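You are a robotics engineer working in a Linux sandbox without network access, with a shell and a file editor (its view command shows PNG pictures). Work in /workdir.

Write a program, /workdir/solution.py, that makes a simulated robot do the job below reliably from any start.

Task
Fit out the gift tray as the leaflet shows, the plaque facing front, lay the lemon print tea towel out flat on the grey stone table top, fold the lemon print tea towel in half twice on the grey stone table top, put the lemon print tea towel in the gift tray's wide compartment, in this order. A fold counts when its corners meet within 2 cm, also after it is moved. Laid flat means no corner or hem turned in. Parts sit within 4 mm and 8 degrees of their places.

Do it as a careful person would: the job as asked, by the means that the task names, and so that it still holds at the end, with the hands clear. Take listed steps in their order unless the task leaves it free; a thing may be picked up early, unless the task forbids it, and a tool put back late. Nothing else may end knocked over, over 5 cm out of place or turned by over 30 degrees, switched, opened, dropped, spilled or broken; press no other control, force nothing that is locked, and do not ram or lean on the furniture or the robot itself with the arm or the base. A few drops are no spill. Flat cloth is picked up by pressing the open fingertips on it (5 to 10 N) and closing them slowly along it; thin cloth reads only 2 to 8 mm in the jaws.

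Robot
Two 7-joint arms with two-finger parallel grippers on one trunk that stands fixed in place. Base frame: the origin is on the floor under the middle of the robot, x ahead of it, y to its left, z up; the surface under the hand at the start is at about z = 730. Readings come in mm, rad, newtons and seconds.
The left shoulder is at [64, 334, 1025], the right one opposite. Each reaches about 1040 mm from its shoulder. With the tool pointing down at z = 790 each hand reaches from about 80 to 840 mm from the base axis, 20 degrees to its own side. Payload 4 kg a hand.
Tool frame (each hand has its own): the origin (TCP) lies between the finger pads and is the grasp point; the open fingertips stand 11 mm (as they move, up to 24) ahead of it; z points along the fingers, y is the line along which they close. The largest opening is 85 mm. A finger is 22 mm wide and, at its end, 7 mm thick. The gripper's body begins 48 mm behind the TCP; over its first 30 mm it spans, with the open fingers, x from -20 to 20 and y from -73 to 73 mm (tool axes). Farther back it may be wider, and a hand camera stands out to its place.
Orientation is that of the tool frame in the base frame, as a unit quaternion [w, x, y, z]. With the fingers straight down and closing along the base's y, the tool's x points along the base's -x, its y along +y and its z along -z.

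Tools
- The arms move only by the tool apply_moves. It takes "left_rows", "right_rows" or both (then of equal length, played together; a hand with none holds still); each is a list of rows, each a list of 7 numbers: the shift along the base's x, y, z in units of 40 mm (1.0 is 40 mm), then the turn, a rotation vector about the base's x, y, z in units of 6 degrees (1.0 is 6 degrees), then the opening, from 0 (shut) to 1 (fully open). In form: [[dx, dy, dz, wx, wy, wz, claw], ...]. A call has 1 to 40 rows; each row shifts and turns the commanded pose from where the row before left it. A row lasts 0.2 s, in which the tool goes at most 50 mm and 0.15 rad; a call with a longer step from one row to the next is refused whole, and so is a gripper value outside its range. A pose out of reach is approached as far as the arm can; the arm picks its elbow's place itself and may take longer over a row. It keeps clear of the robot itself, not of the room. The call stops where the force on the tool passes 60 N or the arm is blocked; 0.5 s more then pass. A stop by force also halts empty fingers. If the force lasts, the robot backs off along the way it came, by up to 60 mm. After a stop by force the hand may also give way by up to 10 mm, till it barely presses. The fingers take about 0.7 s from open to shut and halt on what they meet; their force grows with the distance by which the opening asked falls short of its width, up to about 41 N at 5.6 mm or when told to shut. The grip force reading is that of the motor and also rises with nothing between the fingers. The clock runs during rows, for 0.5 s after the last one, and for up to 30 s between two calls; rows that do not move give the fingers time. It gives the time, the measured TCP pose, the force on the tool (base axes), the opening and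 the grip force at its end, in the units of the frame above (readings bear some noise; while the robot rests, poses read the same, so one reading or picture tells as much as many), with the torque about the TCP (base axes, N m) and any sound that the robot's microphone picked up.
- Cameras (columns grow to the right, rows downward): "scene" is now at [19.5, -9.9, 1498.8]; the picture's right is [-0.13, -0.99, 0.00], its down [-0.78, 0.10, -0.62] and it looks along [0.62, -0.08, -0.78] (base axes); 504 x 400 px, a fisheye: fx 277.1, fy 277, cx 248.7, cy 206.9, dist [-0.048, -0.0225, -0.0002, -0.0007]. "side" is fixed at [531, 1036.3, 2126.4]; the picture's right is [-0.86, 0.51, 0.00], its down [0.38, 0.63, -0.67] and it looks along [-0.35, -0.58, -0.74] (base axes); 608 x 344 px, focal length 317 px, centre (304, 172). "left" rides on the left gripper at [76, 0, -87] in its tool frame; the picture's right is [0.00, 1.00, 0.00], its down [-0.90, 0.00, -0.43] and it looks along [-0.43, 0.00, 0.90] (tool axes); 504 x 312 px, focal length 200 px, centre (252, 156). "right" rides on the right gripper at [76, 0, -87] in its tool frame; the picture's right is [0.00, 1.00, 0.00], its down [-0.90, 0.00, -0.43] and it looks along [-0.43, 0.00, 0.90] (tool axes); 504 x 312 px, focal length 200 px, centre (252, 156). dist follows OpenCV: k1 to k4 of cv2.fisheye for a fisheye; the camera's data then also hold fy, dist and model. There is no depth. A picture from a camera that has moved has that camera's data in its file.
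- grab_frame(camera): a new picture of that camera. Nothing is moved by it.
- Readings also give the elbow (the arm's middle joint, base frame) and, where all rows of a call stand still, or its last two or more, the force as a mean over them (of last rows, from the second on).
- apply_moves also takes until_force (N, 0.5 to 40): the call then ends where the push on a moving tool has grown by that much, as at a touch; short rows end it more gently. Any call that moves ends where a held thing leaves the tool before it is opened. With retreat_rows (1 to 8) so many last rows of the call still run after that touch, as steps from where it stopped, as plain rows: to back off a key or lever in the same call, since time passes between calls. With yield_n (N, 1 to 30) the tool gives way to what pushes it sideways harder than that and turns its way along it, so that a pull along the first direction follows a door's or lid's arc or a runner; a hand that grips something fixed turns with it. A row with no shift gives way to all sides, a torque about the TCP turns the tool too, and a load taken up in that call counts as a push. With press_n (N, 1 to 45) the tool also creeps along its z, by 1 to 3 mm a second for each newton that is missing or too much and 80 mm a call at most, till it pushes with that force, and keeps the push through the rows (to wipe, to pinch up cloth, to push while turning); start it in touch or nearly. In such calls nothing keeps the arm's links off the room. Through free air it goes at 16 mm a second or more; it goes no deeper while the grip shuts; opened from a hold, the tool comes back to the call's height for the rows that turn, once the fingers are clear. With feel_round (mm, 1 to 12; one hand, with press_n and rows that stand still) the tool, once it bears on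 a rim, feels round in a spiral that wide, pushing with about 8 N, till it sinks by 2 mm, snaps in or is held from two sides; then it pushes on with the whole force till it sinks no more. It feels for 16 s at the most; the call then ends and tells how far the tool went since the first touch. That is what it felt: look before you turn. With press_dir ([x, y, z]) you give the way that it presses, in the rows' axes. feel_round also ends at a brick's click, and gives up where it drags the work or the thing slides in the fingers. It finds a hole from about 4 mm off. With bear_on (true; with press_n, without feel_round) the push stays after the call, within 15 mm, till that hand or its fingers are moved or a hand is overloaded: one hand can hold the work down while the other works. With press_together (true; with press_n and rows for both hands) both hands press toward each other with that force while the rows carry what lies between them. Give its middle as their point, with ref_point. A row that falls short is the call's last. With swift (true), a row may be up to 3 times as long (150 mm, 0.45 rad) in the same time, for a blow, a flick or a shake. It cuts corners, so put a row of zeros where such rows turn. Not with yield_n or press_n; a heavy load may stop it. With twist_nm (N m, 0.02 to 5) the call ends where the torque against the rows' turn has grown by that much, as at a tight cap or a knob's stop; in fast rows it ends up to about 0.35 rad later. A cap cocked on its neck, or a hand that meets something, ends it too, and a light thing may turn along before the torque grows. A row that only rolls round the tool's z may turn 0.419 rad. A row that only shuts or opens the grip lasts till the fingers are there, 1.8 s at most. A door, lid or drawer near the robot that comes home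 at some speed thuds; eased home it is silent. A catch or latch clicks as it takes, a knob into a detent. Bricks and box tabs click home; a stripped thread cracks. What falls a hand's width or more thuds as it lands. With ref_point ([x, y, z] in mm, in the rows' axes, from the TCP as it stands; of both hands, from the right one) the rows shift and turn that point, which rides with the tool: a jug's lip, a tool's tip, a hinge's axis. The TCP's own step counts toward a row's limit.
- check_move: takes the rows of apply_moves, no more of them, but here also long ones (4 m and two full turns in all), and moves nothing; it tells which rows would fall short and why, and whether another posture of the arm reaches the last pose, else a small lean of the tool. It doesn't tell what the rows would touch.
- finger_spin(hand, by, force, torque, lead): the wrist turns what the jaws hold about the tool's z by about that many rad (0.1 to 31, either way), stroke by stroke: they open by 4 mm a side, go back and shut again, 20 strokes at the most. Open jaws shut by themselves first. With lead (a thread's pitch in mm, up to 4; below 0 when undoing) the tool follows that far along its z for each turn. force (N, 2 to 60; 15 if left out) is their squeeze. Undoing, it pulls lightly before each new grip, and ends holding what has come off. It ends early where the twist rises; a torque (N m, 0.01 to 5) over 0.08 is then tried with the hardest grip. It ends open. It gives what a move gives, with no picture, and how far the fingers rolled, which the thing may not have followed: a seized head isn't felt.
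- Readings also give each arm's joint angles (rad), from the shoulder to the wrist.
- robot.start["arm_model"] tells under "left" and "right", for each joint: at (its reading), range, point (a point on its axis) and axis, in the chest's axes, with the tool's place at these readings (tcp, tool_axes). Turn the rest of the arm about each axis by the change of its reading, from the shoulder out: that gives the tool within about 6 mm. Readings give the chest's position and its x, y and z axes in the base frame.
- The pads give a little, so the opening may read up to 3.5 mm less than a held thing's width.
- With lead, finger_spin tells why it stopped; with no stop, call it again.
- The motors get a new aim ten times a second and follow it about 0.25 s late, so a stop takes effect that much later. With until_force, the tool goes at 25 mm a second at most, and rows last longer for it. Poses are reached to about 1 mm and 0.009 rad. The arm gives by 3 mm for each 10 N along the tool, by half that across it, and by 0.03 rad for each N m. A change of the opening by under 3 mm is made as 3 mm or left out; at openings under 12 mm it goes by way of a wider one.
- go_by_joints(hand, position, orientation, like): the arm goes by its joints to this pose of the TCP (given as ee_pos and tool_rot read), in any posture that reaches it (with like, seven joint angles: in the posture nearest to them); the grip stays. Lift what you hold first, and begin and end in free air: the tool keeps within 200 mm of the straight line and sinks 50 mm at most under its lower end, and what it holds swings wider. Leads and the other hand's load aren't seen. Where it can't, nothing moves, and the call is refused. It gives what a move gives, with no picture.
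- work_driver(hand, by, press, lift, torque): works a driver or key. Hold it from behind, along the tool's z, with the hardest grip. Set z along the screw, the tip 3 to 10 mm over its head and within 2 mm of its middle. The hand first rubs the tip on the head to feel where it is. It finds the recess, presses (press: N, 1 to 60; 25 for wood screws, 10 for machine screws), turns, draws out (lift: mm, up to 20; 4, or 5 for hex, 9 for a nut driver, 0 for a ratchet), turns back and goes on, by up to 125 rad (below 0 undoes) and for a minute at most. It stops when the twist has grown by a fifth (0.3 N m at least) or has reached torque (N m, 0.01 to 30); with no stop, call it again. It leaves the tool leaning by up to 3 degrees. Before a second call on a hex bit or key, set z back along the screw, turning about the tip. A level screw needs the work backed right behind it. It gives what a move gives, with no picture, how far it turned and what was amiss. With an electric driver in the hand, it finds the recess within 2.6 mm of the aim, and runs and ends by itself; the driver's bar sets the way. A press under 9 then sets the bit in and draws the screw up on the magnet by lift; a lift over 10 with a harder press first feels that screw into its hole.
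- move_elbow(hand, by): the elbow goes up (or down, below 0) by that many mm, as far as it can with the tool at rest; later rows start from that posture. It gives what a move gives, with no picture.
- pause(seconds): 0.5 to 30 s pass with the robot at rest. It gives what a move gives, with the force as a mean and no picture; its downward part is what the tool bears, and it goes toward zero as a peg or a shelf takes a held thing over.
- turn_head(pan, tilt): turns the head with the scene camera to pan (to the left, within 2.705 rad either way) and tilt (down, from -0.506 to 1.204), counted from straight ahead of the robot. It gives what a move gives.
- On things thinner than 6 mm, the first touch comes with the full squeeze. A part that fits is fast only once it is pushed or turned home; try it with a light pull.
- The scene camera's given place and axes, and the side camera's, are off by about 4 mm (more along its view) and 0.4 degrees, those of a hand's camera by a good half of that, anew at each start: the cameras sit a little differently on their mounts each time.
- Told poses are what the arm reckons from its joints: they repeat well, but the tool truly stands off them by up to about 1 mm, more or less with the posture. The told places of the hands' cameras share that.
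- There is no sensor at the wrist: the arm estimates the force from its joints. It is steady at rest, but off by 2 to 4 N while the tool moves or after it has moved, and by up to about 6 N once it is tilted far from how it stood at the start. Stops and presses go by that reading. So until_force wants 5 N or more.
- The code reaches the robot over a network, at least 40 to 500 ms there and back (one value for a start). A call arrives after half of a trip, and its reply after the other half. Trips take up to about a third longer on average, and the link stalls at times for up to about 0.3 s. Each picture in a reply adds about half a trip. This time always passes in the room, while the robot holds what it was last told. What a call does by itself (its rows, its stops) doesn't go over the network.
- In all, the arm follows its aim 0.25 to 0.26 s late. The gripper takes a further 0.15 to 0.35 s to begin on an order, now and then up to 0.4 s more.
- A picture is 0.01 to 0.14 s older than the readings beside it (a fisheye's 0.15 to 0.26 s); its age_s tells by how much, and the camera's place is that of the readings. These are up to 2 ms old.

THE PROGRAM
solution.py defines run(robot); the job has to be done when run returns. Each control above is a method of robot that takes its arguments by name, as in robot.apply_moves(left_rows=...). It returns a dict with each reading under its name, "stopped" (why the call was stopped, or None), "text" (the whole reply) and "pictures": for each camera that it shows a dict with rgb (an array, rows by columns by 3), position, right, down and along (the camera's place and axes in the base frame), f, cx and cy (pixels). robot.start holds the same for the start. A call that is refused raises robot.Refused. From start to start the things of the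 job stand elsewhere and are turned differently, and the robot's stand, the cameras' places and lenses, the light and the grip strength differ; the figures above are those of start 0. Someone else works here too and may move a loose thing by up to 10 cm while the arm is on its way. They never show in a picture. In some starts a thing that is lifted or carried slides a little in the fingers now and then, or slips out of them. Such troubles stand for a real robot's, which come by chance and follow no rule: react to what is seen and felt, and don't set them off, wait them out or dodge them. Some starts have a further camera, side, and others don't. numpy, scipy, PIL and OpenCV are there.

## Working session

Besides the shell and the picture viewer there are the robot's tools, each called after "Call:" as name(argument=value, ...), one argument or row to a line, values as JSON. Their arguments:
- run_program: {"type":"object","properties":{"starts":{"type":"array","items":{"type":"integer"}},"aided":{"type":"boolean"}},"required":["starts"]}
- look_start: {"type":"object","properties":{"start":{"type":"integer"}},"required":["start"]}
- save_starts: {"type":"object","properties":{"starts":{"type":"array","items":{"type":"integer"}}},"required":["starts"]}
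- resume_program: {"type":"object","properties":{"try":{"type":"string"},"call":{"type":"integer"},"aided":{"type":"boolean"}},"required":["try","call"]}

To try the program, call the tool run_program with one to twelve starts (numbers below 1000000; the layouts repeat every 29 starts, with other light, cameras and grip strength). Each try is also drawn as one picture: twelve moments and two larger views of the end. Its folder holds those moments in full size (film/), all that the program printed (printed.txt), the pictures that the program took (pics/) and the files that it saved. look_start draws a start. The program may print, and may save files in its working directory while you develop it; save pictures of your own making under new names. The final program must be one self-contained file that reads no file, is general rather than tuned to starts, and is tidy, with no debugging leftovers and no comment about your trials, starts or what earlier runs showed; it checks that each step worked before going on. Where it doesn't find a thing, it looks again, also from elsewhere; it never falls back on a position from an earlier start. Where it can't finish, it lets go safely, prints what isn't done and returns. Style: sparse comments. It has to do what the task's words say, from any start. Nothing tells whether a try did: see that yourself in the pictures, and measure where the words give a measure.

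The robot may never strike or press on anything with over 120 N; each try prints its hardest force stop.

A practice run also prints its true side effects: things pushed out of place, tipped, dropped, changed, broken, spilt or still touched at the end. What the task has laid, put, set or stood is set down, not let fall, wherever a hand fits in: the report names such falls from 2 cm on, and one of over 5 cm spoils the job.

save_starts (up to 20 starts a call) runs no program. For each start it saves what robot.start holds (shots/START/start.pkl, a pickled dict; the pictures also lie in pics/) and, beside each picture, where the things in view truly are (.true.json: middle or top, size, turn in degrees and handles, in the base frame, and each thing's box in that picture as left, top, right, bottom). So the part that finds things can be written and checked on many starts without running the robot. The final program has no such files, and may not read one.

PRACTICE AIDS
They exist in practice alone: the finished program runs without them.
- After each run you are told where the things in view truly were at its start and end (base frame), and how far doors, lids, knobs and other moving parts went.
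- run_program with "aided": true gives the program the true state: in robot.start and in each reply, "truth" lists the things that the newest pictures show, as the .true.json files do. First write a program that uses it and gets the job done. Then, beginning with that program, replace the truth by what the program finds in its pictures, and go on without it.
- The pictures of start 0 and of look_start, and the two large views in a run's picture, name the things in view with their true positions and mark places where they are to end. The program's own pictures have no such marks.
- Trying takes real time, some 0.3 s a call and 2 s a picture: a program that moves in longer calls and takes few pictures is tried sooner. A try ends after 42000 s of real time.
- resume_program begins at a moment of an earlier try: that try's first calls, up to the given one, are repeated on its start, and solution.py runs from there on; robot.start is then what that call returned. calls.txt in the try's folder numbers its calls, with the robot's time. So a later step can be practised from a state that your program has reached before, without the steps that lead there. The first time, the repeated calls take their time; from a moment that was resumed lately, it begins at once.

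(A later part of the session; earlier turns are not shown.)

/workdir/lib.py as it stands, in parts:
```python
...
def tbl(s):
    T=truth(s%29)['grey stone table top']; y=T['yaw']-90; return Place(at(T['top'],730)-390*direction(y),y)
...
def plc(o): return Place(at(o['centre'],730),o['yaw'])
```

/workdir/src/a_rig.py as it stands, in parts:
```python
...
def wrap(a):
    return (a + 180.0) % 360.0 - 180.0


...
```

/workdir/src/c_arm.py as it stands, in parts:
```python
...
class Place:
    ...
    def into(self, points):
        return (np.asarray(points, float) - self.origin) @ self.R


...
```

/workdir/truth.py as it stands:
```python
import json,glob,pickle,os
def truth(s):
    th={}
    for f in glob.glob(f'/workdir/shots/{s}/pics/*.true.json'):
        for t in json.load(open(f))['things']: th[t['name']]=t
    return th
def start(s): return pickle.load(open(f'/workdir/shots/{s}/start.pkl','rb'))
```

```bash
cd /workdir && cat src/e_see.py src/f_fit.py src/g_scene.py exp_head.py lib.py
```

```text
class Sheet:
    """A level grid for pictures drawn from straight above."""

    def __init__(self, place, low, high, step):
        self.place, self.low, self.step = place, np.array(low, float), step
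        a, b = np.meshgrid(*(np.arange(low[i], high[i], step) for i in (0, 1)), indexing="ij")
        self.points = place.out(np.stack([a, b, 0 * a], -1))

    def index(self, p):
        return (self.place.into(p)[..., :2] - self.low) / self.step

    def point(self, index):
        flat = np.asarray(index, float) * self.step + self.low
        return self.place.out(np.concatenate([flat, 0 * flat[..., :1]], -1))

    def sample(self, image, p):
        index = self.index(p)
        values = ndimage.map_coordinates(np.asarray(image, np.float32), index.reshape(-1, 2).T, order=1)
        return values.reshape(index.shape[:-1])

    def glare(self, colour):
        return cv2.GaussianBlur(colour[..., 2], (0, 0), 16 / self.step)

    def draw(self, pics, height=0.0):
        """Colours at this height, each from the picture that shows the spot best, and where there are any."""
        points = self.points + height * UP
        colour, best = np.ones(points.shape, np.float32), np.zeros(points.shape[:2])
        for pic in pics:
            uv = project(pic, points).astype(np.float32)
            line = pic["position"] - points
            far = np.linalg.norm(line, axis=-1)
            worth = cv2.remap(pic["free"], uv[..., 0], uv[..., 1], cv2.INTER_NEAREST) * (line[..., 2] / far) ** 2 / far
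            seen = cv2.remap(pic["colour"], uv[..., 0], uv[..., 1], cv2.INTER_CUBIC, borderMode=cv2.BORDER_REPLICATE)
            if len(pics) > 1:
                worth /= 1 + 60 * np.maximum(self.glare(seen) - 1.08, 0)
            colour[worth > best] = seen[worth > best]
            best = np.maximum(best, worth)
        return np.maximum(colour, 0.01), best > 0


def pixels(pic):
    rows, columns = pic["rgb"].shape[:2]
    return np.stack(np.meshgrid(np.arange(columns), np.arange(rows)), -1)


def free_of(pic, points, radii):
    """The pixels that none of these spheres cover."""
    small = rays(pic, pixels(pic)[1::3, 1::3])
    small /= np.linalg.norm(small, axis=-1, keepdims=True)
    line = points - pic["position"]
    far = np.linalg.norm(line, axis=-1)
    outside = far > radii + 12
    reach = np.cos(np.arcsin(radii[outside] / far[outside]))
    free = ~(small @ (line / far[:, None])[outside].T > reach).any(-1)
    free = cv2.erode(free.astype(np.uint8), np.ones((3, 3)))
    return cv2.resize(free, pic["rgb"].shape[1::-1], interpolation=cv2.INTER_NEAREST)


def grey_of(rgb):
    """The commonest nearly grey colour among these pixels."""
    rgb = rgb[(rgb.min(-1) > 40) & (rgb.max(-1) < 250)].astype(float)
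    cast = np.log(rgb[:, [0, 2]] / rgb[:, [1]])
    middle = np.zeros(2)
    for radius in (0.22, 0.12, 0.07, 0.05):
        near = np.linalg.norm(cast - middle, axis=1) < radius
        if near.sum() < 50:
            return np.full(3, 150.0)
        middle = np.median(cast[near], 0)
    return np.median(rgb[near], 0)


def tints(colour, blur=0.0):
    """How light, how much more yellow than blue, and how much more red than green."""
    r, g, b = np.moveaxis(cv2.GaussianBlur(colour, (0, 0), blur) if blur else colour, -1, 0)
    light = (r + g + b) / 3
    return light, ((r + g) / 2 - b) / (light + 0.05), (r - g) / (r + g + 0.1)


def disc(radius):
    r = max(int(round(radius)), 1)
    return cv2.getStructuringElement(cv2.MORPH_ELLIPSE, (2 * r + 1, 2 * r + 1))


def opened(mask, radius):
    return cv2.morphologyEx(mask.astype(np.uint8), cv2.MORPH_OPEN, disc(radius)) > 0


def closed(mask, radius):
    return cv2.morphologyEx(mask.astype(np.uint8), cv2.MORPH_CLOSE, disc(radius)) > 0


def blobs(mask, least=1):
    """The connected parts of a mask, the largest first."""
    labels, _ = ndimage.label(mask)
    sizes = np.bincount(labels.ravel())[1:]
    return [labels == i + 1 for i in np.argsort(-sizes)[:12] if sizes[i] >= least]


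class Seer(Mover):
    """Adds to each picture its colours relative to the table's grey, and what the arms leave free."""

    def __init__(self, robot):
        super().__init__(robot)
        self.grey = {}

    def floor(self):
        return self.table.origin[2]

    def room(self, points, only=None):
        """How far these points of the table lie from the named things, or from all and the table's front edge."""
        gaps = [distance(points) for name in only or self.solids if name != "arm" for distance in self.solids.get(name, [])]
        return np.min(gaps + [self.table.into(points)[..., 0] + 1000 * bool(only)], axis=0)

    def prepared(self, camera, pic):
        pic = dict(pic)
        for key in ("position", "right", "down", "along"):
            pic[key] = np.array(pic[key], float)
        points, radii = [], []
        for h in HANDS:
            (p, R), hand = self.pose(h), hand_balls(self.width(h))
            hand = hand[(hand[:, 2] > -90) | (h != camera)]
            points.append(hand[:, :3] @ R.T + p)
            radii.append(hand[:, 3] + (2 if h == camera else 8))
            if h != camera:
                joints = [p - HAND_LENGTH * R[:, 2], self.now[h + "_elbow"], self.arm[h].shoulder]
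                points += [np.linspace(a, b, 12) for a, b in zip(joints, joints[1:])]
                radii.append(np.full(24, 58.0))
        pic["free"] = free_of(pic, np.vstack(points), np.concatenate(radii))
        spots = on_level(pic, pixels(pic)[::3, ::3], self.floor())
        bare = (box(self.table, (20, -570, -5), (600, 570, 5))(spots) < 0) & (self.room(spots + UP) > 20)
        rgb = pic["rgb"][::3, ::3][bare & (pic["free"][::3, ::3] > 0)]
        if camera not in self.grey:
            self.grey[camera] = grey_of(rgb)
        colour = rgb / self.grey[camera]
        grey = colour[np.ptp(colour, axis=1) < 0.07 * colour[:, 1], 1]
        level = np.median(grey) if len(grey) > 500 else 1.0
        pic["colour"] = (pic["rgb"] / self.grey[camera] / level).astype(np.float32)
        return pic

    def frame(self, camera):
        return self.prepared(camera, super().frame(camera))


def sampled(image, uv):
    """Values of an image at pixels; 0 outside it."""
    flat = uv.reshape(-1, 2).astype(np.float32)
    padded = np.resize(flat, (-(-len(flat) // 1024), 1024, 2))
    return cv2.remap(np.asarray(image, np.float32), padded, None, cv2.INTER_LINEAR).ravel()[:len(flat)].reshape(uv.shape[:-1])


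def ramp(value, low, high):
    return np.clip((value - low) / (high - low), 0, 1)


def grid_of(*axes):
    return np.stack(np.meshgrid(*axes, indexing="ij"), -1).reshape(-1, len(axes)).astype(float)


def turns(axis, degrees):
    return Rotation.from_rotvec(np.radians(degrees)[:, None] * np.asarray(axis, float)).as_matrix()


def laid_out(guesses, points):
    """Points as they lie in each of the frames (x, y, yaw)."""
    return points @ turns(UP, guesses[:, 2]).transpose(0, 2, 1) + (guesses * [1, 1, 0])[:, None]


def best_of(score, guesses):
    values = np.concatenate([score(part) for part in np.array_split(guesses, len(guesses) // 1500 + 1)])
    return guesses[values.argmax()]


def climb(score, guess, steps, halvings=4):
    """Pattern search for the highest score; gives the place and the score."""
    moves = grid_of(*[(0, -step, step) for step in steps])
    for _ in range(40):
        values = score(guess + moves)
        guess = guess + moves[values.argmax()]
        if values.argmax() == 0:
            moves, halvings = moves / 2, halvings - 1
            if halvings < 0:
                break
    return guess, float(values.max())


def edge(a, b, normal, count):
    """Probes (point, normal) along a straight edge."""
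    return np.c_[np.linspace(a, b, count), np.tile(unit(normal), (count, 1))]


def rectangle(middle, half, counts, outward=1):
    probes = []
    for axis, sign in ((0, 1), (0, -1), (1, 1), (1, -1)):
        out, along = sign * np.eye(3)[axis], np.eye(3)[1 - axis] * (half[1 - axis] - 2)
        probes.append(edge(middle + out * half[axis] - along, middle + out * half[axis] + along, outward * out, counts[axis]))
    return np.vstack(probes)


def contrast(views, place, probes, reach):
    """Scores frames (x, y, yaw within place) by how the images fall across the probes."""
    sides = np.vstack([probes[:, :3] - reach * probes[:, 3:], probes[:, :3] + reach * probes[:, 3:]])

    def score(guesses):
        points, total = place.out(laid_out(guesses, sides)), 0
        for pic, image in views:
            uv = project(pic, points).reshape(len(guesses), 2, -1, 2)
            values = sampled(image, uv)
            total = total + (np.tanh(3 * (values[:, 0] - values[:, 1])) * sampled(pic["free"], uv).min(1)).mean(1)
        return total / len(views)
    return score


def falls(pic, image, points, normals, reach):
    """Where along each normal the image falls most steeply, and whether it does so clearly and in full view."""
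    steps = np.linspace(-reach, reach, 33)
    uv = project(pic, points[:, None] + steps[:, None] * normals[:, None])
    values = sampled(image, uv)
    fall = -ndimage.gaussian_filter1d(values, 2.0, axis=1, order=1, mode="nearest")
    peak = np.maximum(fall - 0.7 * fall.max(1, keepdims=True), 1e-12) * (abs(np.arange(33) - fall.argmax(1)[:, None]) < 6)
    offsets = peak @ steps / peak.sum(1)
    return offsets, (sampled(pic["free"], uv).min(1) > 0.99) & (fall.max(1) > 0.012) & (abs(offsets) < 0.8 * reach)


def snapped(views, place, probes, reaches):
    """Moves a frame till its probes lie on edges; gives it with each view's edge points and which of them fit."""
    for reach in reaches:
        points, normals = place.out(probes[:, :3]), probes[:, 3:] @ place.R.T
        offsets, clear = map(np.array, zip(*(falls(pic, image, points, normals, reach) for pic, image in views)))
        slope = np.c_[normals[:, :2], np.radians(np.cross(points - place.origin, normals)[:, 2])]
        shift = np.zeros(3)
        for scale in (1, 0.5, 0.25, 0.15, 0.15):
            weight = clear / (1 + ((offsets - slope @ shift) / (scale * reach)) ** 2) ** 2
            shift = np.linalg.solve(slope.T * weight.sum(0) @ slope + 0.3 * np.eye(3), slope.T @ (weight * offsets).sum(0))
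        place = Place(place.origin + at(shift, 0), place.yaw + shift[2])
    return place, points + offsets[..., None] * normals, clear & (abs(offsets - slope @ shift) < 0.25 * reach)


LEVEL = 730.0
TABLE_DEEP, TABLE_HALF = 780.0, 590.0
TABLE_EDGES = np.vstack([edge([0, -560, 0], [0, 560, 0], [-1, 0, 0], 29), edge([30, TABLE_HALF, 0], [700, TABLE_HALF, 0], [0, 1, 0], 16)])
LEAFLET_EDGES = np.vstack([edge([-195, -96, 3], [195, -96, 3], [0, -135, -262], 10),
                           edge([-210, -85, 24], [-210, 20, 228], [-1, 0, 0], 8), edge([210, -85, 24], [210, 20, 228], [1, 0, 0], 6)])
BOARD_HALF, BOARD_TOP = np.array([85.0, 140.0]), 8.0
BOARD_EDGES = rectangle(6 * UP, BOARD_HALF, (22, 14))
TRAY_FLOOR, INSERT_TOP, TRAY_TOP = 6.0, 18.0, 36.0
RINGS = {"blue": (100, -98), "yellow": (100, -40), "green": (100, 18), "orange": (100, 76)}
RING_RADIUS = 23.2
SLOT, GROOVES = (100, 116), (54, 0)
TRAY_EDGES = np.vstack([np.r_[at(ring, INSERT_TOP) + RING_RADIUS * direction(a), -direction(a)]
                        for ring in RINGS.values() for a in range(0, 360, 10)])
HUES = {"blue": (228, 32, 0.25), "green": (115, 40, 0.22), "yellow": (53, 13, 0.46), "orange": (29, 12, 0.66), "wood": (27, 14, 0.25)}


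def likeness(colour, name, saturation=None):
    """From 0 to 1: how much each pixel has the named colour."""
    hue, width, least = HUES[name]
    least = saturation or least
    hsv = cv2.cvtColor(colour, cv2.COLOR_RGB2HSV)
    return ramp(-abs(wrap(hsv[..., 0] - hue)), -1.2 * width, -0.8 * width) * ramp(hsv[..., 1], least - 0.1, least + 0.1)


def stone(colour):
    light, yellow, red = tints(colour)
    return ramp(-np.hypot(yellow, 3 * red), -0.45, -0.08) * ramp(light, 0.35, 0.8)


def remounted(pic, mount):
    """The picture with its camera shifted (mm) and turned (degrees) in its own axes."""
    axes = np.array([pic["right"], pic["down"], pic["along"]])
    right, down, along = Rotation.from_rotvec(np.radians(mount[3:])).as_matrix() @ axes
    return dict(pic, position=pic["position"] + mount[:3] @ axes, right=right, down=down, along=along)


class Surveyor(Seer):
    """Finds the table and what stands on it."""

    def __init__(self, robot):
        super().__init__(robot)
        self.table = Place([250, -250, LEVEL], 0)
        self.tray = self.board = None
        self.mount = np.zeros(6)

    def frame(self, camera):
        pic = super().frame(camera)
        return remounted(pic, self.mount) if camera == "right" else pic

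    def gaze(self, target):
        line = target - self.robot.start["pictures"]["scene"]["position"]
        self.call("turn_head", pan=float(np.radians(heading(line))), tilt=float(min(np.arctan2(-line[2], norm(line[:2])), 1.2)))
        return self.frame("scene")

    def table_in(self, pics):
        views, base = [(pic, stone(pic["colour"])) for pic in pics], Place(LEVEL * UP, 0)
        guesses = grid_of(np.arange(100, 450, 25), np.arange(-750, 400, 25), np.arange(-21, 22, 3))
        guess = best_of(contrast(views, base, TABLE_EDGES[::2], 35), guesses)
        guess, _ = climb(contrast(views, base, TABLE_EDGES, 16), guess, (12, 12, 1.5), 2)
        place, _, fits = snapped(views, Place(at(guess, LEVEL), guess[2]), TABLE_EDGES, (24, 14))
        return place if min(fits.any(0)[:29].sum(), fits.any(0)[29:].sum()) > 5 else None

    def set_table(self, place):
        """The table stands in a corner of the room; in front of it, the side wall has a door."""
        self.table = place
        self.solids["room"] = [box(place, (-2000, -1500, -800), (2000, -TABLE_HALF, 2000)),
                               box(place, (-2000, -1500, -800), (-90, 150 - TABLE_HALF, 2000)),
                               box(place, (TABLE_DEEP - 40, -1500, -800), (2000, 2000, 2000))]

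    def leaflet_in(self, pics):
        views = [(pic, np.log(np.clip(ndimage.grey_closing(pic["colour"][..., 0], 5), 0.7, 2))) for pic in pics]
        guesses = grid_of(np.arange(420, 721, 20), np.arange(-440, 441, 20), np.arange(-130, -49, 8))
        guess = best_of(contrast(views[-1:], self.table, LEAFLET_EDGES, 18), guesses)
        guess, _ = climb(contrast(views, self.table, LEAFLET_EDGES, 14), guess, (8, 8, 3), 1)
        guess, score = climb(contrast(views, self.table, LEAFLET_EDGES, 7), guess, (6, 6, 2), 2)
        return Place(self.table.out(at(guess, 0)), self.table.yaw + guess[2]), score

    def tray_in(self, pic):
        """Looks for the row of coloured rings; a ring with its part in it counts half."""
        middle = on_level(pic, [pic["cx"], 0.75 * pic["cy"]], self.floor())
        sheet = Sheet(Place(middle, 0), (-330, -330), (330, 330), 3)
        colour, seen = sheet.draw([pic], INSERT_TOP)
        radius = 3 * np.hypot(*np.mgrid[-11:12, -11:12])
        ring, around = abs(radius - 19.5) < 3.5, abs(radius - 29) < 3.5
        maps = [cv2.filter2D(likeness(colour, name, 0.35) * seen, -1, ring / ring.sum() - around / around.sum()) for name in RINGS]
        maps = [np.minimum(m, 0.6) * cv2.filter2D(stone(colour) * seen, -1, around / around.sum()) for m in maps]
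        best = (-np.inf,)
        for yaw in range(0, 360, 2):
            shifts = Place([0, 0, 0], yaw).out([at(ring, 0) for ring in RINGS.values()]) / sheet.step
            total = sum(np.roll(m, -np.round(shift[:2]).astype(int), (0, 1)) for m, shift in zip(maps, shifts))
            best = max(best, (total.max(), total.argmax(), yaw))
        return self.tray_near(pic, Place(sheet.point(np.unravel_index(best[1], seen.shape)), best[2]))

    def tray_near(self, pic, place):
        return snapped([(pic, pic["colour"].min(-1))], place, TRAY_EDGES, (7, 5, 4))

    def board_in(self, pic):
        sheet = Sheet(self.table, (5, 15 - TABLE_HALF), (600, TABLE_HALF - 20), 3)
        colour, seen = sheet.draw([pic], BOARD_TOP)
        self.solids.pop("board", None)
        wood = (likeness(colour, "wood") > 0.5) & seen & (self.room(sheet.points + UP, ("tray", "leaflet")) > 60)
        for blob in blobs(closed(opened(wood, 2), 4), 2000)[:1]:
            views, middle = [(pic, likeness(pic["colour"], "wood"))], Place(sheet.points[blob].mean(0), self.table.yaw)
            guesses = grid_of(np.arange(-42, 43, 7), np.arange(-42, 43, 7), np.arange(-180, 0, 4))
            guess = best_of(contrast(views, middle, BOARD_EDGES[::2], 9), guesses)
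            place, _, fits = snapped(views, Place(middle.out(at(guess, 0)), middle.yaw + guess[2]), BOARD_EDGES, (14, 8))
            if fits.mean() > 0.4:
                return place
        return None
import time,pickle
LOG=[]
_call=Rig.call
OUT=open('out.txt','w')
def P(*a): print(*a,file=OUT,flush=True)
def call(self,name,**a):
    t=time.time(); r=_call(self,name,**a)
    LOG.append((name,a,{k:v for k,v in r.items() if k!='pictures'},time.time()-t))
    if name=='grab_frame': pickle.dump(LOG,open('log.pkl','wb'))
    odd=[l[:170] for l in r['text'].split('\n') if 'short' in l or ('stopped' in l and 'as was asked' not in l)]
    if odd and name!='check_move': P('  !',len(LOG),odd)
    return r
Rig.call=call
def thing(g,n):
    for t in g.now['truth']:
        if n in t['name']: return t
def tw(g): return thing(g,'towel')
def cor(g): return np.array(tw(g)['own_corners'])
T0=time.time()
def say(g,m):
    P('%s c=%d t=%.0f r=%.0f'%(m,len(LOG),g.now['time'],time.time()-T0),(g.table.into(cor(g))).round().astype(int).tolist(),tw(g)['lies_open'],g.width('left'),g.width('right'))
def show_cloth(c,extra=()):
    im=np.clip(c.colour*150,0,255).astype(np.uint8)[...,::-1].copy(); im[~c.seen]//=3
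    ix=lambda p:tuple(int(v) for v in np.round(c.sheet.index(p)[::-1]))
    for p,h in zip(c.outline,c.hemmed):
        if not h: cv2.circle(im,ix(p),1,(255,0,255),-1)
    for n in c.tips: cv2.circle(im,ix(n.tip),7,(0,0,255) if n.true else (255,255,255),2)
    for p in extra: cv2.drawMarker(im,ix(np.array(p)),(0,0,0),cv2.MARKER_TILTED_CROSS,9,1)
    return im
def calls():
    return len(LOG)
class Dev(Folder):
    n=0; im=None
    def save(s):
        cv2.imwrite('cloth_%02d.png'%s.n,s.im[::-1,::-1])
    def cloth_seen(s,*a,**k):
        c=super().cloth_seen(*a,**k); s.n+=1; s.last=c; s.im=show_cloth(c,cor(s)); s.save()
        q=c.corners; say(s,'S%d%s a=%.2f n=%d'%(s.n,a[0][0],c.area/LONG/SHORT,len(q))+(' %s %s hem=%.2f'%([round(norm(a.tip-b.tip)) for a,b in zip(q,q[1:]+q[:1])],[round(c.blunt(k)) for k in q],c.hemmed.mean()) if len(q)==4 else ''))
        return c
    def pinch(s,h,pose,*a,**k):
        if s.im is not None:
            tip=pose[0]+TIP*pose[1][:,2]; ix=lambda p:tuple(int(v) for v in np.round(s.last.sheet.index(p)[::-1]))
            o=(a[0] if a else PINCH)/2+3
            for e in (o,-o): cv2.line(s.im,ix(tip+e*pose[1][:,1]-11*unit(at(pose[1][:,0],0))),ix(tip+e*pose[1][:,1]+11*unit(at(pose[1][:,0],0))),(255,0,0) if h=='left' else (0,0,0),3)
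            s.save()
        w=super().pinch(h,pose,*a,**k); P('   pinch',h,w,'lean %.0f'%np.degrees(norm(split(pose[1])[1])),'z %.0f'%(s.pos(h)[2]+TIP*s.rot(h)[2,2]),'c=%d'%calls()); return w
    def carry(s,ways,*a,**k):
        r=None
        try: r=super().carry(ways,*a,**k); return r
        except Trouble as e: P('   carry failed',e); raise
        finally: P('   carried',[s.width(h) for h in ways],'span %.0f'%norm(s.tip('left')-s.tip('right')) if len(ways)>1 else '','taut' if r else '')
    def shake_out(s,holds,sense):
        P('   shake',{1:'away',-1:'toward'}[sense],[int(holds[h].nook.true) for h in HANDS]); super().shake_out(holds,sense)
    def put_down(s):
        import traceback; P('   put_down',traceback.format_exc().split('\n')[-2][11:]); super().put_down()
def truth_solids(g):
    for n,k,top in (('wooden gift tray','tray',36),('cup board','board',20 if 'LEAF' in globals() else 55),('gift tray leaflet','leaflet',265)):
        o=thing(g,n)
        if k=='board' and o is None: continue
        if o is None and 'LEAF' in globals(): o=LEAF.get(getattr(g.robot,'s',-1))
        if o is None: g.solids.setdefault(k,[box(g.table,(500,-590,0),(780,-60,265))]); continue
        sz=np.array(o['size']); pl=Place(at(o['centre'],730),o['yaw'])
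        if k=='tray': g.tray=pl
        g.solids[k]=[box(pl,(-sz[0]/2,-sz[1]/2,-50),(sz[0]/2,sz[1]/2,top))]
        if k=='leaflet': g.solids[k]=[easel(pl,(-210,-96,-50),(210,96,265),26)]
def setup(robot,cls=Dev):
    g=cls(robot); g.reply=robot.start
    T=thing(g,'table'); yaw=T['yaw']-90
    g.table=Place(at(T['top'],730)-390*direction(yaw),yaw)
    g.solids['room']=[box(g.table,(-2000,-1500,-800),(2000,-590,2000))]
    g.key=abs(int(T['top'][1])); truth_solids(g)
    return g
def guarded(f):
    def run(robot):
        try: f(robot)
        except Exception:
            import traceback; P(traceback.format_exc()[-350:])
        pickle.dump(LOG,open('log.pkl','wb'))
    return run
import glob,json,pickle,os,sys
exec(''.join(open(f).read() for f in sorted(glob.glob('/workdir/src/[a-y]_*.py'))))
from mont import mont
from truth import truth,start
def loadpic(f):
    p=json.load(open(f[:-4]+'.json'))
    p={k:(np.array(v,float) if isinstance(v,list) else v) for k,v in p.items()}
    p['rgb']=cv2.imread(f)[...,::-1].copy()
    return p
def lastrun(k=-1): return sorted(glob.glob('/workdir/runs/*'),key=lambda f:int(os.path.basename(f).split('_')[0]))[k]
def ortho(pic,c,half,res,z):
    a=np.arange(-half,half,res)
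    X,Y=np.meshgrid(c[0]-a,c[1]-a,indexing='ij')
    uv=project(pic,np.stack([X,Y,X*0+z],-1)).astype(np.float32)
    return cv2.remap(pic['rgb'],uv[...,0],uv[...,1],cv2.INTER_CUBIC)[...,::-1].copy()
def tbl(s):
    T=truth(s%29)['grey stone table top']; y=T['yaw']-90; return Place(at(T['top'],730)-390*direction(y),y)
def rpose(r,h):
    w,x,y,z=r[h+'_tool_rot']; return np.array(r[h+'_ee_pos']),Rotation.from_quat([x,y,z,w]).as_matrix()
class Still:
    def __init__(s,st): s.start=st
def replay(run,cls,s=None):
    """yields (g, camera, prepared picture, log entry) for each grab_frame of a run"""
    s=int(run.split('start')[1]) if s is None else s; g=cls(Still(start(s%29))); L=pickle.load(open(f'/workdir/runs/{run}/log.pkl','rb'))
    fs=[f for f in sorted(glob.glob(f'/workdir/runs/{run}/pics/*.png')) if not os.path.basename(f).startswith('000')]; k=0; out=[]
    for e in L:
        g.now.update(e[2])
        if e[0]=='grab_frame':
            if k<len(fs): out.append((e[1]['camera'],fs[k],dict(g.now),e))
            k+=1
    return g,out
def prep(g,o): g.now=o[2]; return g.prepared(o[0],loadpic(o[1]))
def err(a,b): return np.r_[b.into(a.origin)[:2],wrap(a.yaw-b.yaw)].round(1).tolist() if a is not None else None
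def plc(o): return Place(at(o['centre'],730),o['yaw'])
```

```bash
cd /workdir && cat truth.py t6.py cm.py lg.py mont.py; ls keep runs | head -50; python3 -c "
from truth import *
t=truth(0)
for k,v in t.items(): print(k,{a:b for a,b in v.items() if a not in('name','box')})
"
```

```text
import json,glob,pickle,os
def truth(s):
    th={}
    for f in glob.glob(f'/workdir/shots/{s}/pics/*.true.json'):
        for t in json.load(open(f))['things']: th[t['name']]=t
    return th
def start(s): return pickle.load(open(f'/workdir/shots/{s}/start.pkl','rb'))
from lib import *
import time
LF=pickle.load(open('leaflets.pkl','rb'))
for s in (0,1,3,4,7,10,11,12,17,19,22,27):
    g,F=replay(f'012_start{s}',Surveyor); T=truth(s); t=[time.time()]
    pl=g.table_in([prep(g,F[0])]); g.set_table(pl); t+=[time.time()]
    lf,sc=g.leaflet_in([prep(g,F[0])]); t+=[time.time()]
    tr,_,fit=g.tray_in(prep(g,F[1])); t+=[time.time()]
    print(s,err(pl,tbl(s)),err(lf,plc(LF[s])),round(sc,2),err(tr,plc(T['wooden gift tray'])),fit.mean().round(2),err(g.board_in(prep(g,F[3])),plc(T['cup board'])) if s in (1,27) else '',np.diff(t).round(1))
import sys,glob,cv2,numpy as np
from mont import mont
run,scale,cols=sys.argv[1],float(sys.argv[2]),int(sys.argv[3]); ims=[];lab=[]
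for s in sys.argv[4:]:
    s,_,sel=s.partition(':')
    fs=sorted(glob.glob(f'runs/{run}_start{s}/cloth_*.png'))
    if sel: fs=[f for f in fs if int(f[-6:-4]) in eval('['+sel+']')]
    for k in range(len(fs) if sel else -(-len(fs)//cols)*cols):
        im=cv2.imread(fs[k])[40:,90:-90] if k<len(fs) else np.zeros((400,407,3),np.uint8)
        ims.append(cv2.resize(im,None,fx=scale,fy=scale,interpolation=cv2.INTER_AREA)); lab.append(f'{s}/{fs[k][-6:-4]}' if k<len(fs) else '')
cv2.imwrite('v/b.png',mont(ims,cols,lab))
import sys,glob,re
for d in sorted(glob.glob('runs/'+sys.argv[1]+'*'),key=lambda d:int(d.split('start')[1])):
    if len(sys.argv)>2 and d.split('start')[1] not in sys.argv[2:]: continue
    t=open(d+'/out.txt').read()
    t=re.sub(r' t=\d+ r=\d+ \[\[.*?\]\] ([\d.]+) \S+ \S+',r' open=\1',t)
    t=re.sub(r'\n   ',' | ',t).replace('pinch ','').replace('right','R').replace('left','L').replace('lean 0 ','').replace(', ',',')
    t=re.sub(r' z 73[012] c=\d+| c=\d+(?= \|)','',t)
    print('==',d[5:]); print(t[:4500])
import sys,cv2,numpy as np
def mont(ims,cols,labels=None):
    h=max(i.shape[0] for i in ims);w=max(i.shape[1] for i in ims)
    rows=(len(ims)+cols-1)//cols
    M=np.zeros((rows*h,cols*w,3),np.uint8)
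    for k,i in enumerate(ims):
        i=i.copy()
        if i.ndim==2: i=cv2.cvtColor(i,cv2.COLOR_GRAY2BGR)
        if labels: cv2.putText(i,str(labels[k]),(4,16),0,0.55,(0,0,255),2)
        M[k//cols*h:k//cols*h+i.shape[0],k%cols*w:k%cols*w+i.shape[1]]=i
    return M
if __name__=='__main__':
    out,cols=sys.argv[1],int(sys.argv[2])
    fs=sys.argv[3:]
    cv2.imwrite(out,mont([cv2.imread(f) for f in fs],cols,[f.split('/')[-3][-8:]+'/'+f.split('/')[-1][:-4] if f.count('/')>1 else f for f in fs]))
keep:
012_start0
012_start1
012_start10
012_start11
012_start12
012_start17
012_start19
012_start22
012_start27
012_start3
012_start4
012_start7

runs:
003_start1
004_start1
005_start13
005_start23
005_start9
006_start0
006_start1
006_start11
006_start13
006_start14
006_start20
006_start6
006_start8
007_start0
007_start11
007_start6
007_start8
008_start8
009_start0
009_start11
009_start13
009_start14
009_start18
009_start20
009_start27
009_start3
009_start4
009_start6
009_start7
009_start8
010_start0
010_start10
010_start12
010_start14
010_start17
wooden gift tray {'centre': [465.0, -780.0, 748.0], 'size': [300.0, 276.0, 36.0], 'yaw': 173.0, 'tilt': 0, 'foot_top_z': [730.0, 766.0]}
tray divider {'centre': [443.0, -98.0, 761.0], 'size': [6.0, 266.0, 46.0], 'yaw': -68.0, 'tilt': 0, 'foot_top_z': [738.0, 784.0]}
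blue gift cup {'centre': [286.0, -14.0, 764.0], 'size': [41.0, 40.0, 52.0], 'yaw': 73.0, 'tilt': 0, 'foot_top_z': [738.0, 790.0]}
yellow gift cup {'centre': [380.0, 7.0, 764.0], 'size': [41.0, 40.0, 52.0], 'yaw': 30.0, 'tilt': 0, 'foot_top_z': [738.0, 790.0]}
green gift cup {'centre': [416.0, 103.0, 749.0], 'size': [41.0, 40.0, 52.0], 'yaw': -119.0, 'tilt': 79, 'foot_top_z': [720.0, 778.0]}
citrus candle {'centre': [472.0, 3.0, 764.0], 'size': [39.0, 39.0, 53.0], 'yaw': 39.0, 'tilt': 0, 'foot_top_z': [738.0, 791.0]}
gift plaque {'centre': [522.0, 30.0, 768.0], 'size': [60.0, 4.0, 60.0], 'yaw': -68.0, 'tilt': 0, 'foot_top_z': [738.0, 798.0]}
lemon print tea towel {'centre': [443.0, -405.0, 748.0], 'corners': [[385.0, -299.0, 731.0], [363.0, -563.0, 731.0], [574.0, -447.0, 731.0], [552.0, -337.0, 741.0]], 'top_z': 798.0, 'own_corners': [[508.0, -369.0, 731.0], [385.0, -299.0, 731.0], [418.0, -551.0, 731.0], [574.0, -447.0, 731.0]], 'lies_open': 0.32}
grey stone table top {'top': [635.0, -362.0, 730.0], 'size': [1180.0, 780.0], 'yaw': 91.0}
gift tray's wide compartment {'top': [511.0, -786.0, 736.0], 'size': [190.0, 256.0], 'yaw': 173.0}
cup board {'centre': [420.0, -42.0, 740.0], 'size': [170.0, 280.0, 20.0], 'yaw': -68.0, 'tilt': 0, 'foot_top_z': [730.0, 750.0]}
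```

View /workdir/start0/pics/000_scene.png

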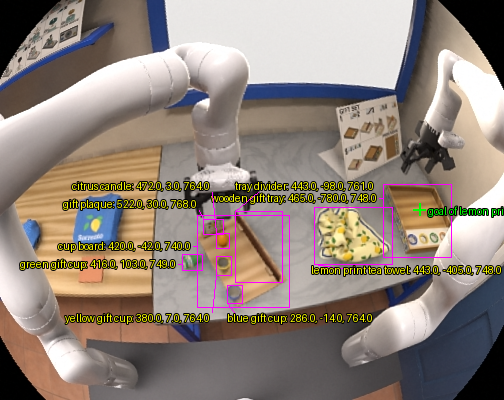

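View /workdir/start0/pics/000_right.png

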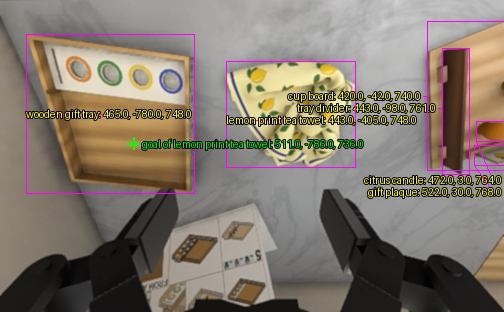

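```bash
cd /workdir && cat > t7.py <<'E'
from lib import *
LF=pickle.load(open('leaflets.pkl','rb'))
for s in range(29):
    T=truth(s); tb=tbl(s); b=plc(T['cup board']); tr=plc(T['wooden gift tray']); sh=np.array([60,-330,0])
    f=lambda v:'%4d,%4d'%(v[0],v[1])
    print(s,'T',f(tb.origin),'%3d'%tb.yaw,'| tray',f(tb.into(tr.origin)),'%4d'%wrap(tr.yaw-tb.yaw),'| board',f(tb.into(b.origin)),'%4d'%wrap(b.yaw-tb.yaw),'|',
      ' '.join((f(b.into(T[n]['centre']))+('L' if T[n]['tilt']>10 else ' ')) if n in T else '   ?      ' for n in ('blue gift cup','yellow gift cup','green gift cup','citrus candle','gift plaque')),'| leaf',f(tb.into(LF[s]['centre'])) if s in LF else None)
E
python3 t7.py; ls keep/012_start0 keep/012_start1; ls runs/012_start1/pics | head -12
```

```text
0 T  245,-368   1 | tray  212,-414  172 | board  180, 323  -69 |  -76,-113   -60, -18  -135,  50L  -22,  65   -28, 121  | leaf  608,-303
1 T  247, -88   3 | tray  240,-414  163 | board  209, 310  -74 |   12,  36   -72,  81   -24,-125   -69, -45   -28, 122  | leaf  564,-277
2 T  194,-358  -4 | tray  223,-394 -131 | board  174, 327  -84 |  -57,  -7  -131,  61L   -5,-115   -68,-123   -27, 122  | leaf None
3 T  247,-207   5 | tray  172,-415  -96 | board  178, 343  -90 |   17, -82   -19,   3   -57, -74   -43,  76   -28, 121  | leaf  575,-343
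4 T  230,-421   4 | tray  174,-409  -83 | board  170, 346  -90 |   14, -91   -55,   1    17, -19   -23,  64   -28, 121  | leaf  556,-268
5 T  221,-309   2 | tray  230,-382 -101 | board  170, 333 -112 |   10,-122   -55,   2   -66, -68    11,  54   -28, 121  | leaf None
6 T  241,-107   1 | tray  236,-392  -78 | board  181, 343  -92 |   -5,-109   -53,  18   -81, -70    16,  69   -27, 121  | leaf  593,-261
7 T  208,-277  -5 | tray  233,-434   -2 | board  170, 334  -80 |   13, -50  -124,  19L -133,-108L   21,  75   -27, 121  | leaf  625,-351
8 T  273, -76   2 | tray  220,-420  -87 | board  172, 355  -89 |   -4, -51   -54,   2   -73, -67   -31,  59   -27, 122  | leaf  612,-311
9 T  202, -65   0 | tray  213,-416 -166 | board  185, 311  -83 |   19, -47   -76, -40  -132,  42L  -19,  71   -29, 121  | leaf None
10 T  206, -55   2 | tray  237,-429  177 | board  197, 318  -85 |    0,  -2  -134, -13L  -44, -84   -83,  47   -29, 122  | leaf  662,-275
11 T  193,-464  -5 | tray  229,-393  -89 | board  209, 372  -79 |    9, -20   -84,-164   -75, -60    -7,-128   -27, 122  | leaf  613,-241
12 T  242,-334   4 | tray  209,-397  -75 | board  180, 345  -90 |   15,  67   -61, -27   -13,-128  -116,  79L  -28, 122  | leaf  554,-272
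13 T  243, -55   5 | tray  225,-393  -97 | board  167, 350  -80 |    1, -88   -80,  12   -69, -68     5,  44   -28, 122  | leaf  617,-356
14 T  213,-227   0 | tray  179,-404  -84 | board  193, 363  -90 |    4, -89   -55,   3   -66, -84   -31,  85   -27, 122  | leaf  619,-272
15 T  216,-320  -5 | tray  200,-396 -100 | board  192, 316 -106 |    7,  -3  -125,-145L -130, -30L    0, -74   -27, 122  | leaf  571,-298
16 T  218,-237   0 | tray  272,-418  171 | board  205, 352  -68 |  -16, -64   -54,   2   -36,-136     4,  34   -27, 121  | leaf  616,-247
17 T  198,-267  -2 | tray  219,-420  -86 | board  180, 335  -91 |   -2, -31  -134, -63L  -10,-132    -4,  57   -26, 121  | leaf  549,-253
18 T  234,-140   4 | tray  272,-406  -86 | board  181, 346  -90 | -124,-127L  -80,  30     1,  52  -122, 119L  -27, 122  | leaf  578,-282
19 T  253,-400   6 | tray  210,-392 -101 | board  174, 365  -80 |   16, -23     0,  76  -119, -50L  -58,  62   -28, 121  | leaf  564,-360
20 T  207,-298  -2 | tray  185,-407  -86 | board  220, 331  -72 |   -4, -51   -72, -37     0,-126   -72,  83   -29, 121  | leaf None
21 T  220, -47  -2 | tray  227,-407  -10 | board  181, 331  -93 |   -8, -83   -55,   3  -129,-132L    2,  44   -28, 121  | leaf  600,-285
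22 T  204,-391  -5 | tray  211,-416  -93 | board  173, 346  -89 |   -4, -52    12,-112   -76, -38   -25,  68   -28, 121  | leaf  619,-334
23 T  251, -78   5 | tray  295,-423  -86 | board  180, 333  -95 |   -5, -52   -68,  32   -68,-128    11,-112   -27, 122  | leaf None
24 T  229,-405   4 | tray  157,-402  -94 | board  179, 344  -90 | -128,  71L -133, -12L  -77, -89    -4,-137   -28, 122  | leaf  570,-228
25 T  256,-382   7 | tray  227,-387  -88 | board  160, 331  -83 |    0,  -9  -122,   8L  -20,-114    -5,  57   -28, 121  | leaf None
26 T  189,-428  -3 | tray  223,-394  -85 | board  174, 367  -74 |    0, -23   -73, -44    13,-111   -46,  64   -27, 122  | leaf  590,-296
27 T  240,-107   2 | tray  235,-425  -92 | board  179, 337  -96 |    1, -63  -127, -31L   -2,-135    -5,  67   -27, 122  | leaf  618,-270
28 T  218, -34  -2 | tray  250,-386 -103 | board  177, 343  -90 |   -5, -52   -79,  55  -125, -68L   18,  71   -29, 122  | leaf None
keep/012_start0:
000_left.json
000_left.png
000_right.json
000_right.png
000_scene.json
000_scene.png
000_side.json
000_side.png
007_scene.json
007_scene.png
009_right.json
009_right.png
012_right.json
012_right.png

keep/012_start1:
000_left.json
000_left.png
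000_right.json
000_right.png
000_scene.json
000_scene.png
000_side.json
000_side.png
006_scene.json
006_scene.png
008_right.json
008_right.png
012_right.json
012_right.png
015_right.json
015_right.png
019_right.json
019_right.png
000_left.json
000_left.png
000_right.json
000_right.png
000_scene.json
000_scene.png
000_side.json
000_side.png
006_scene.json
006_scene.png
008_right.json
008_right.png
```

```bash
cd /workdir && python3 mont.py v/a.png 2 keep/012_start1/008_right.png keep/012_start1/012_right.png keep/012_start1/015_right.png keep/012_start1/019_right.png keep/012_start27/01[5-9]_right.png keep/012_start27/02*_right.png 2>&1 | tail -3; ls keep/012_start27 runs | tail -50 | tr '\n' ' '; cat x1.py | head -30
```

```text
    h=max(i.shape[0] for i in ims);w=max(i.shape[1] for i in ims)
          ^^^^^^^
AttributeError: 'NoneType' object has no attribute 'shape'
007_start8 008_start8 009_start0 009_start11 009_start13 009_start14 009_start18 009_start20 009_start27 009_start3 009_start4 009_start6 009_start7 009_start8 010_start0 010_start10 010_start12 010_start14 010_start17 010_start19 010_start22 010_start27 010_start3 010_start4 010_start6 010_start8 011_start0 011_start10 011_start12 011_start14 011_start17 011_start19 011_start22 011_start27 011_start3 011_start4 011_start6 011_start8 012_start0 012_start1 012_start10 012_start11 012_start12 012_start17 012_start19 012_start22 012_start27 012_start3 012_start4 012_start7 def gaps(g):
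    c=cor(g); return sorted(round(norm(c[i]-c[j])) for i in range(4) for j in range(i))
class X(Dev):
    snap=False
    def carry(s,ways,*a,**k):
        if not s.snap: return super().carry(ways,*a,**k)
        w=next(iter(ways.values())); n=max(i for i in range(1,len(w)) if norm(w[i][0]-w[i-1][0])<.01)
        s.gaze(np.mean([x[n][0] for x in ways.values()],0)-100*UP)
        super().carry({h:x[:n-2] for h,x in ways.items()},*a,**k); s.frame('scene'); say(s,'HANG')
        r=super().carry({h:x[n:] for h,x in ways.items()},*a,**k); s.frame('scene'); say(s,'LAID'); return r
    def gaze(s,p):
        d=p-[20,0,1499]; s.call('turn_head',pan=float(np.arctan2(d[1],d[0])),tilt=float(np.arctan2(-d[2],norm(d[:2]))))
    def plans(s,cloth):
        if s.now['time']>350: raise TimeoutError
        return super().plans(cloth)
@guarded
def run(robot):
    g=setup(robot,X)
    g.unslide=g.key%2; g.opening=(46,52)[g.key//2%2]
    g.park('left'); g.park('right'); g.gaze(g.table.out([300,0,0])); g.frame('scene'); truth_solids(g)
    try:
        g.look('right',g.tray.origin+30*UP,360); g.look('right',g.tray.out([98,0,30]),190)
        g.look('right',at(thing(g,'cup board')['centre'],750),340)
    except Trouble as e: P(e)
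    g.choose_bed(); P('key',g.key,'unslide',g.unslide,g.opening,'bed',g.table.into(g.bed.origin)[:2].round().tolist(),round(g.bed.yaw-g.table.yaw),g.run_out)
    try: cloth=g.spread(9); P('FLAT')
    except TimeoutError:
        cloth=g.last; P('NOT FLAT')
        if cloth.area<.85*LONG*SHORT: return
        f,z=cloth.box(); cloth.corners=[Nook(0,f.out([a*z[0]/2,b*z[1]/2,0]),UP,UP,True) for a in (1,-1) for b in (1,-1)]
```

View /workdir/v/a.png

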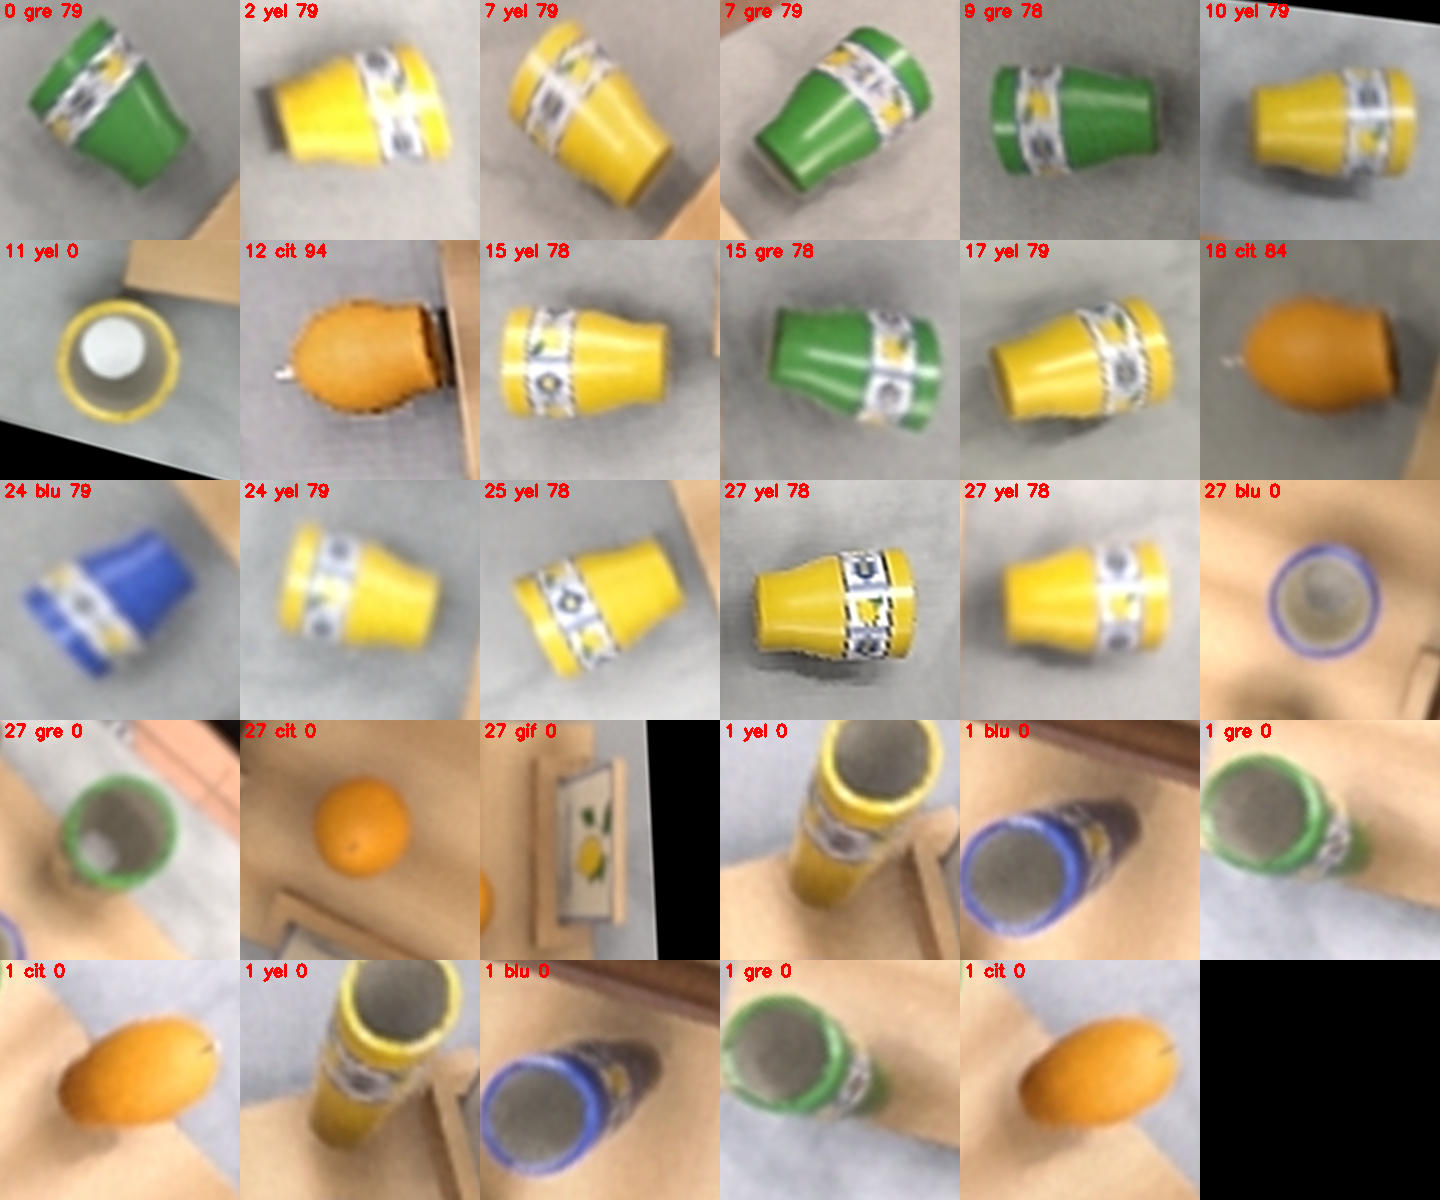

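```bash
cd /workdir && ls keep/012_start27 | tr '\n' ' '; python3 mont.py v/a.png 2 keep/012_start1/008_right.png keep/012_start1/012_right.png keep/012_start1/015_right.png $(ls keep/012_start27/0*_right.png | sed -n '4p')
```

```text
000_left.json 000_left.png 000_right.json 000_right.png 000_scene.json 000_scene.png 000_side.json 000_side.png 006_scene.json 006_scene.png 008_right.json 008_right.png 011_right.json 011_right.png 014_right.json 014_right.png 018_right.json 018_right.png 
```

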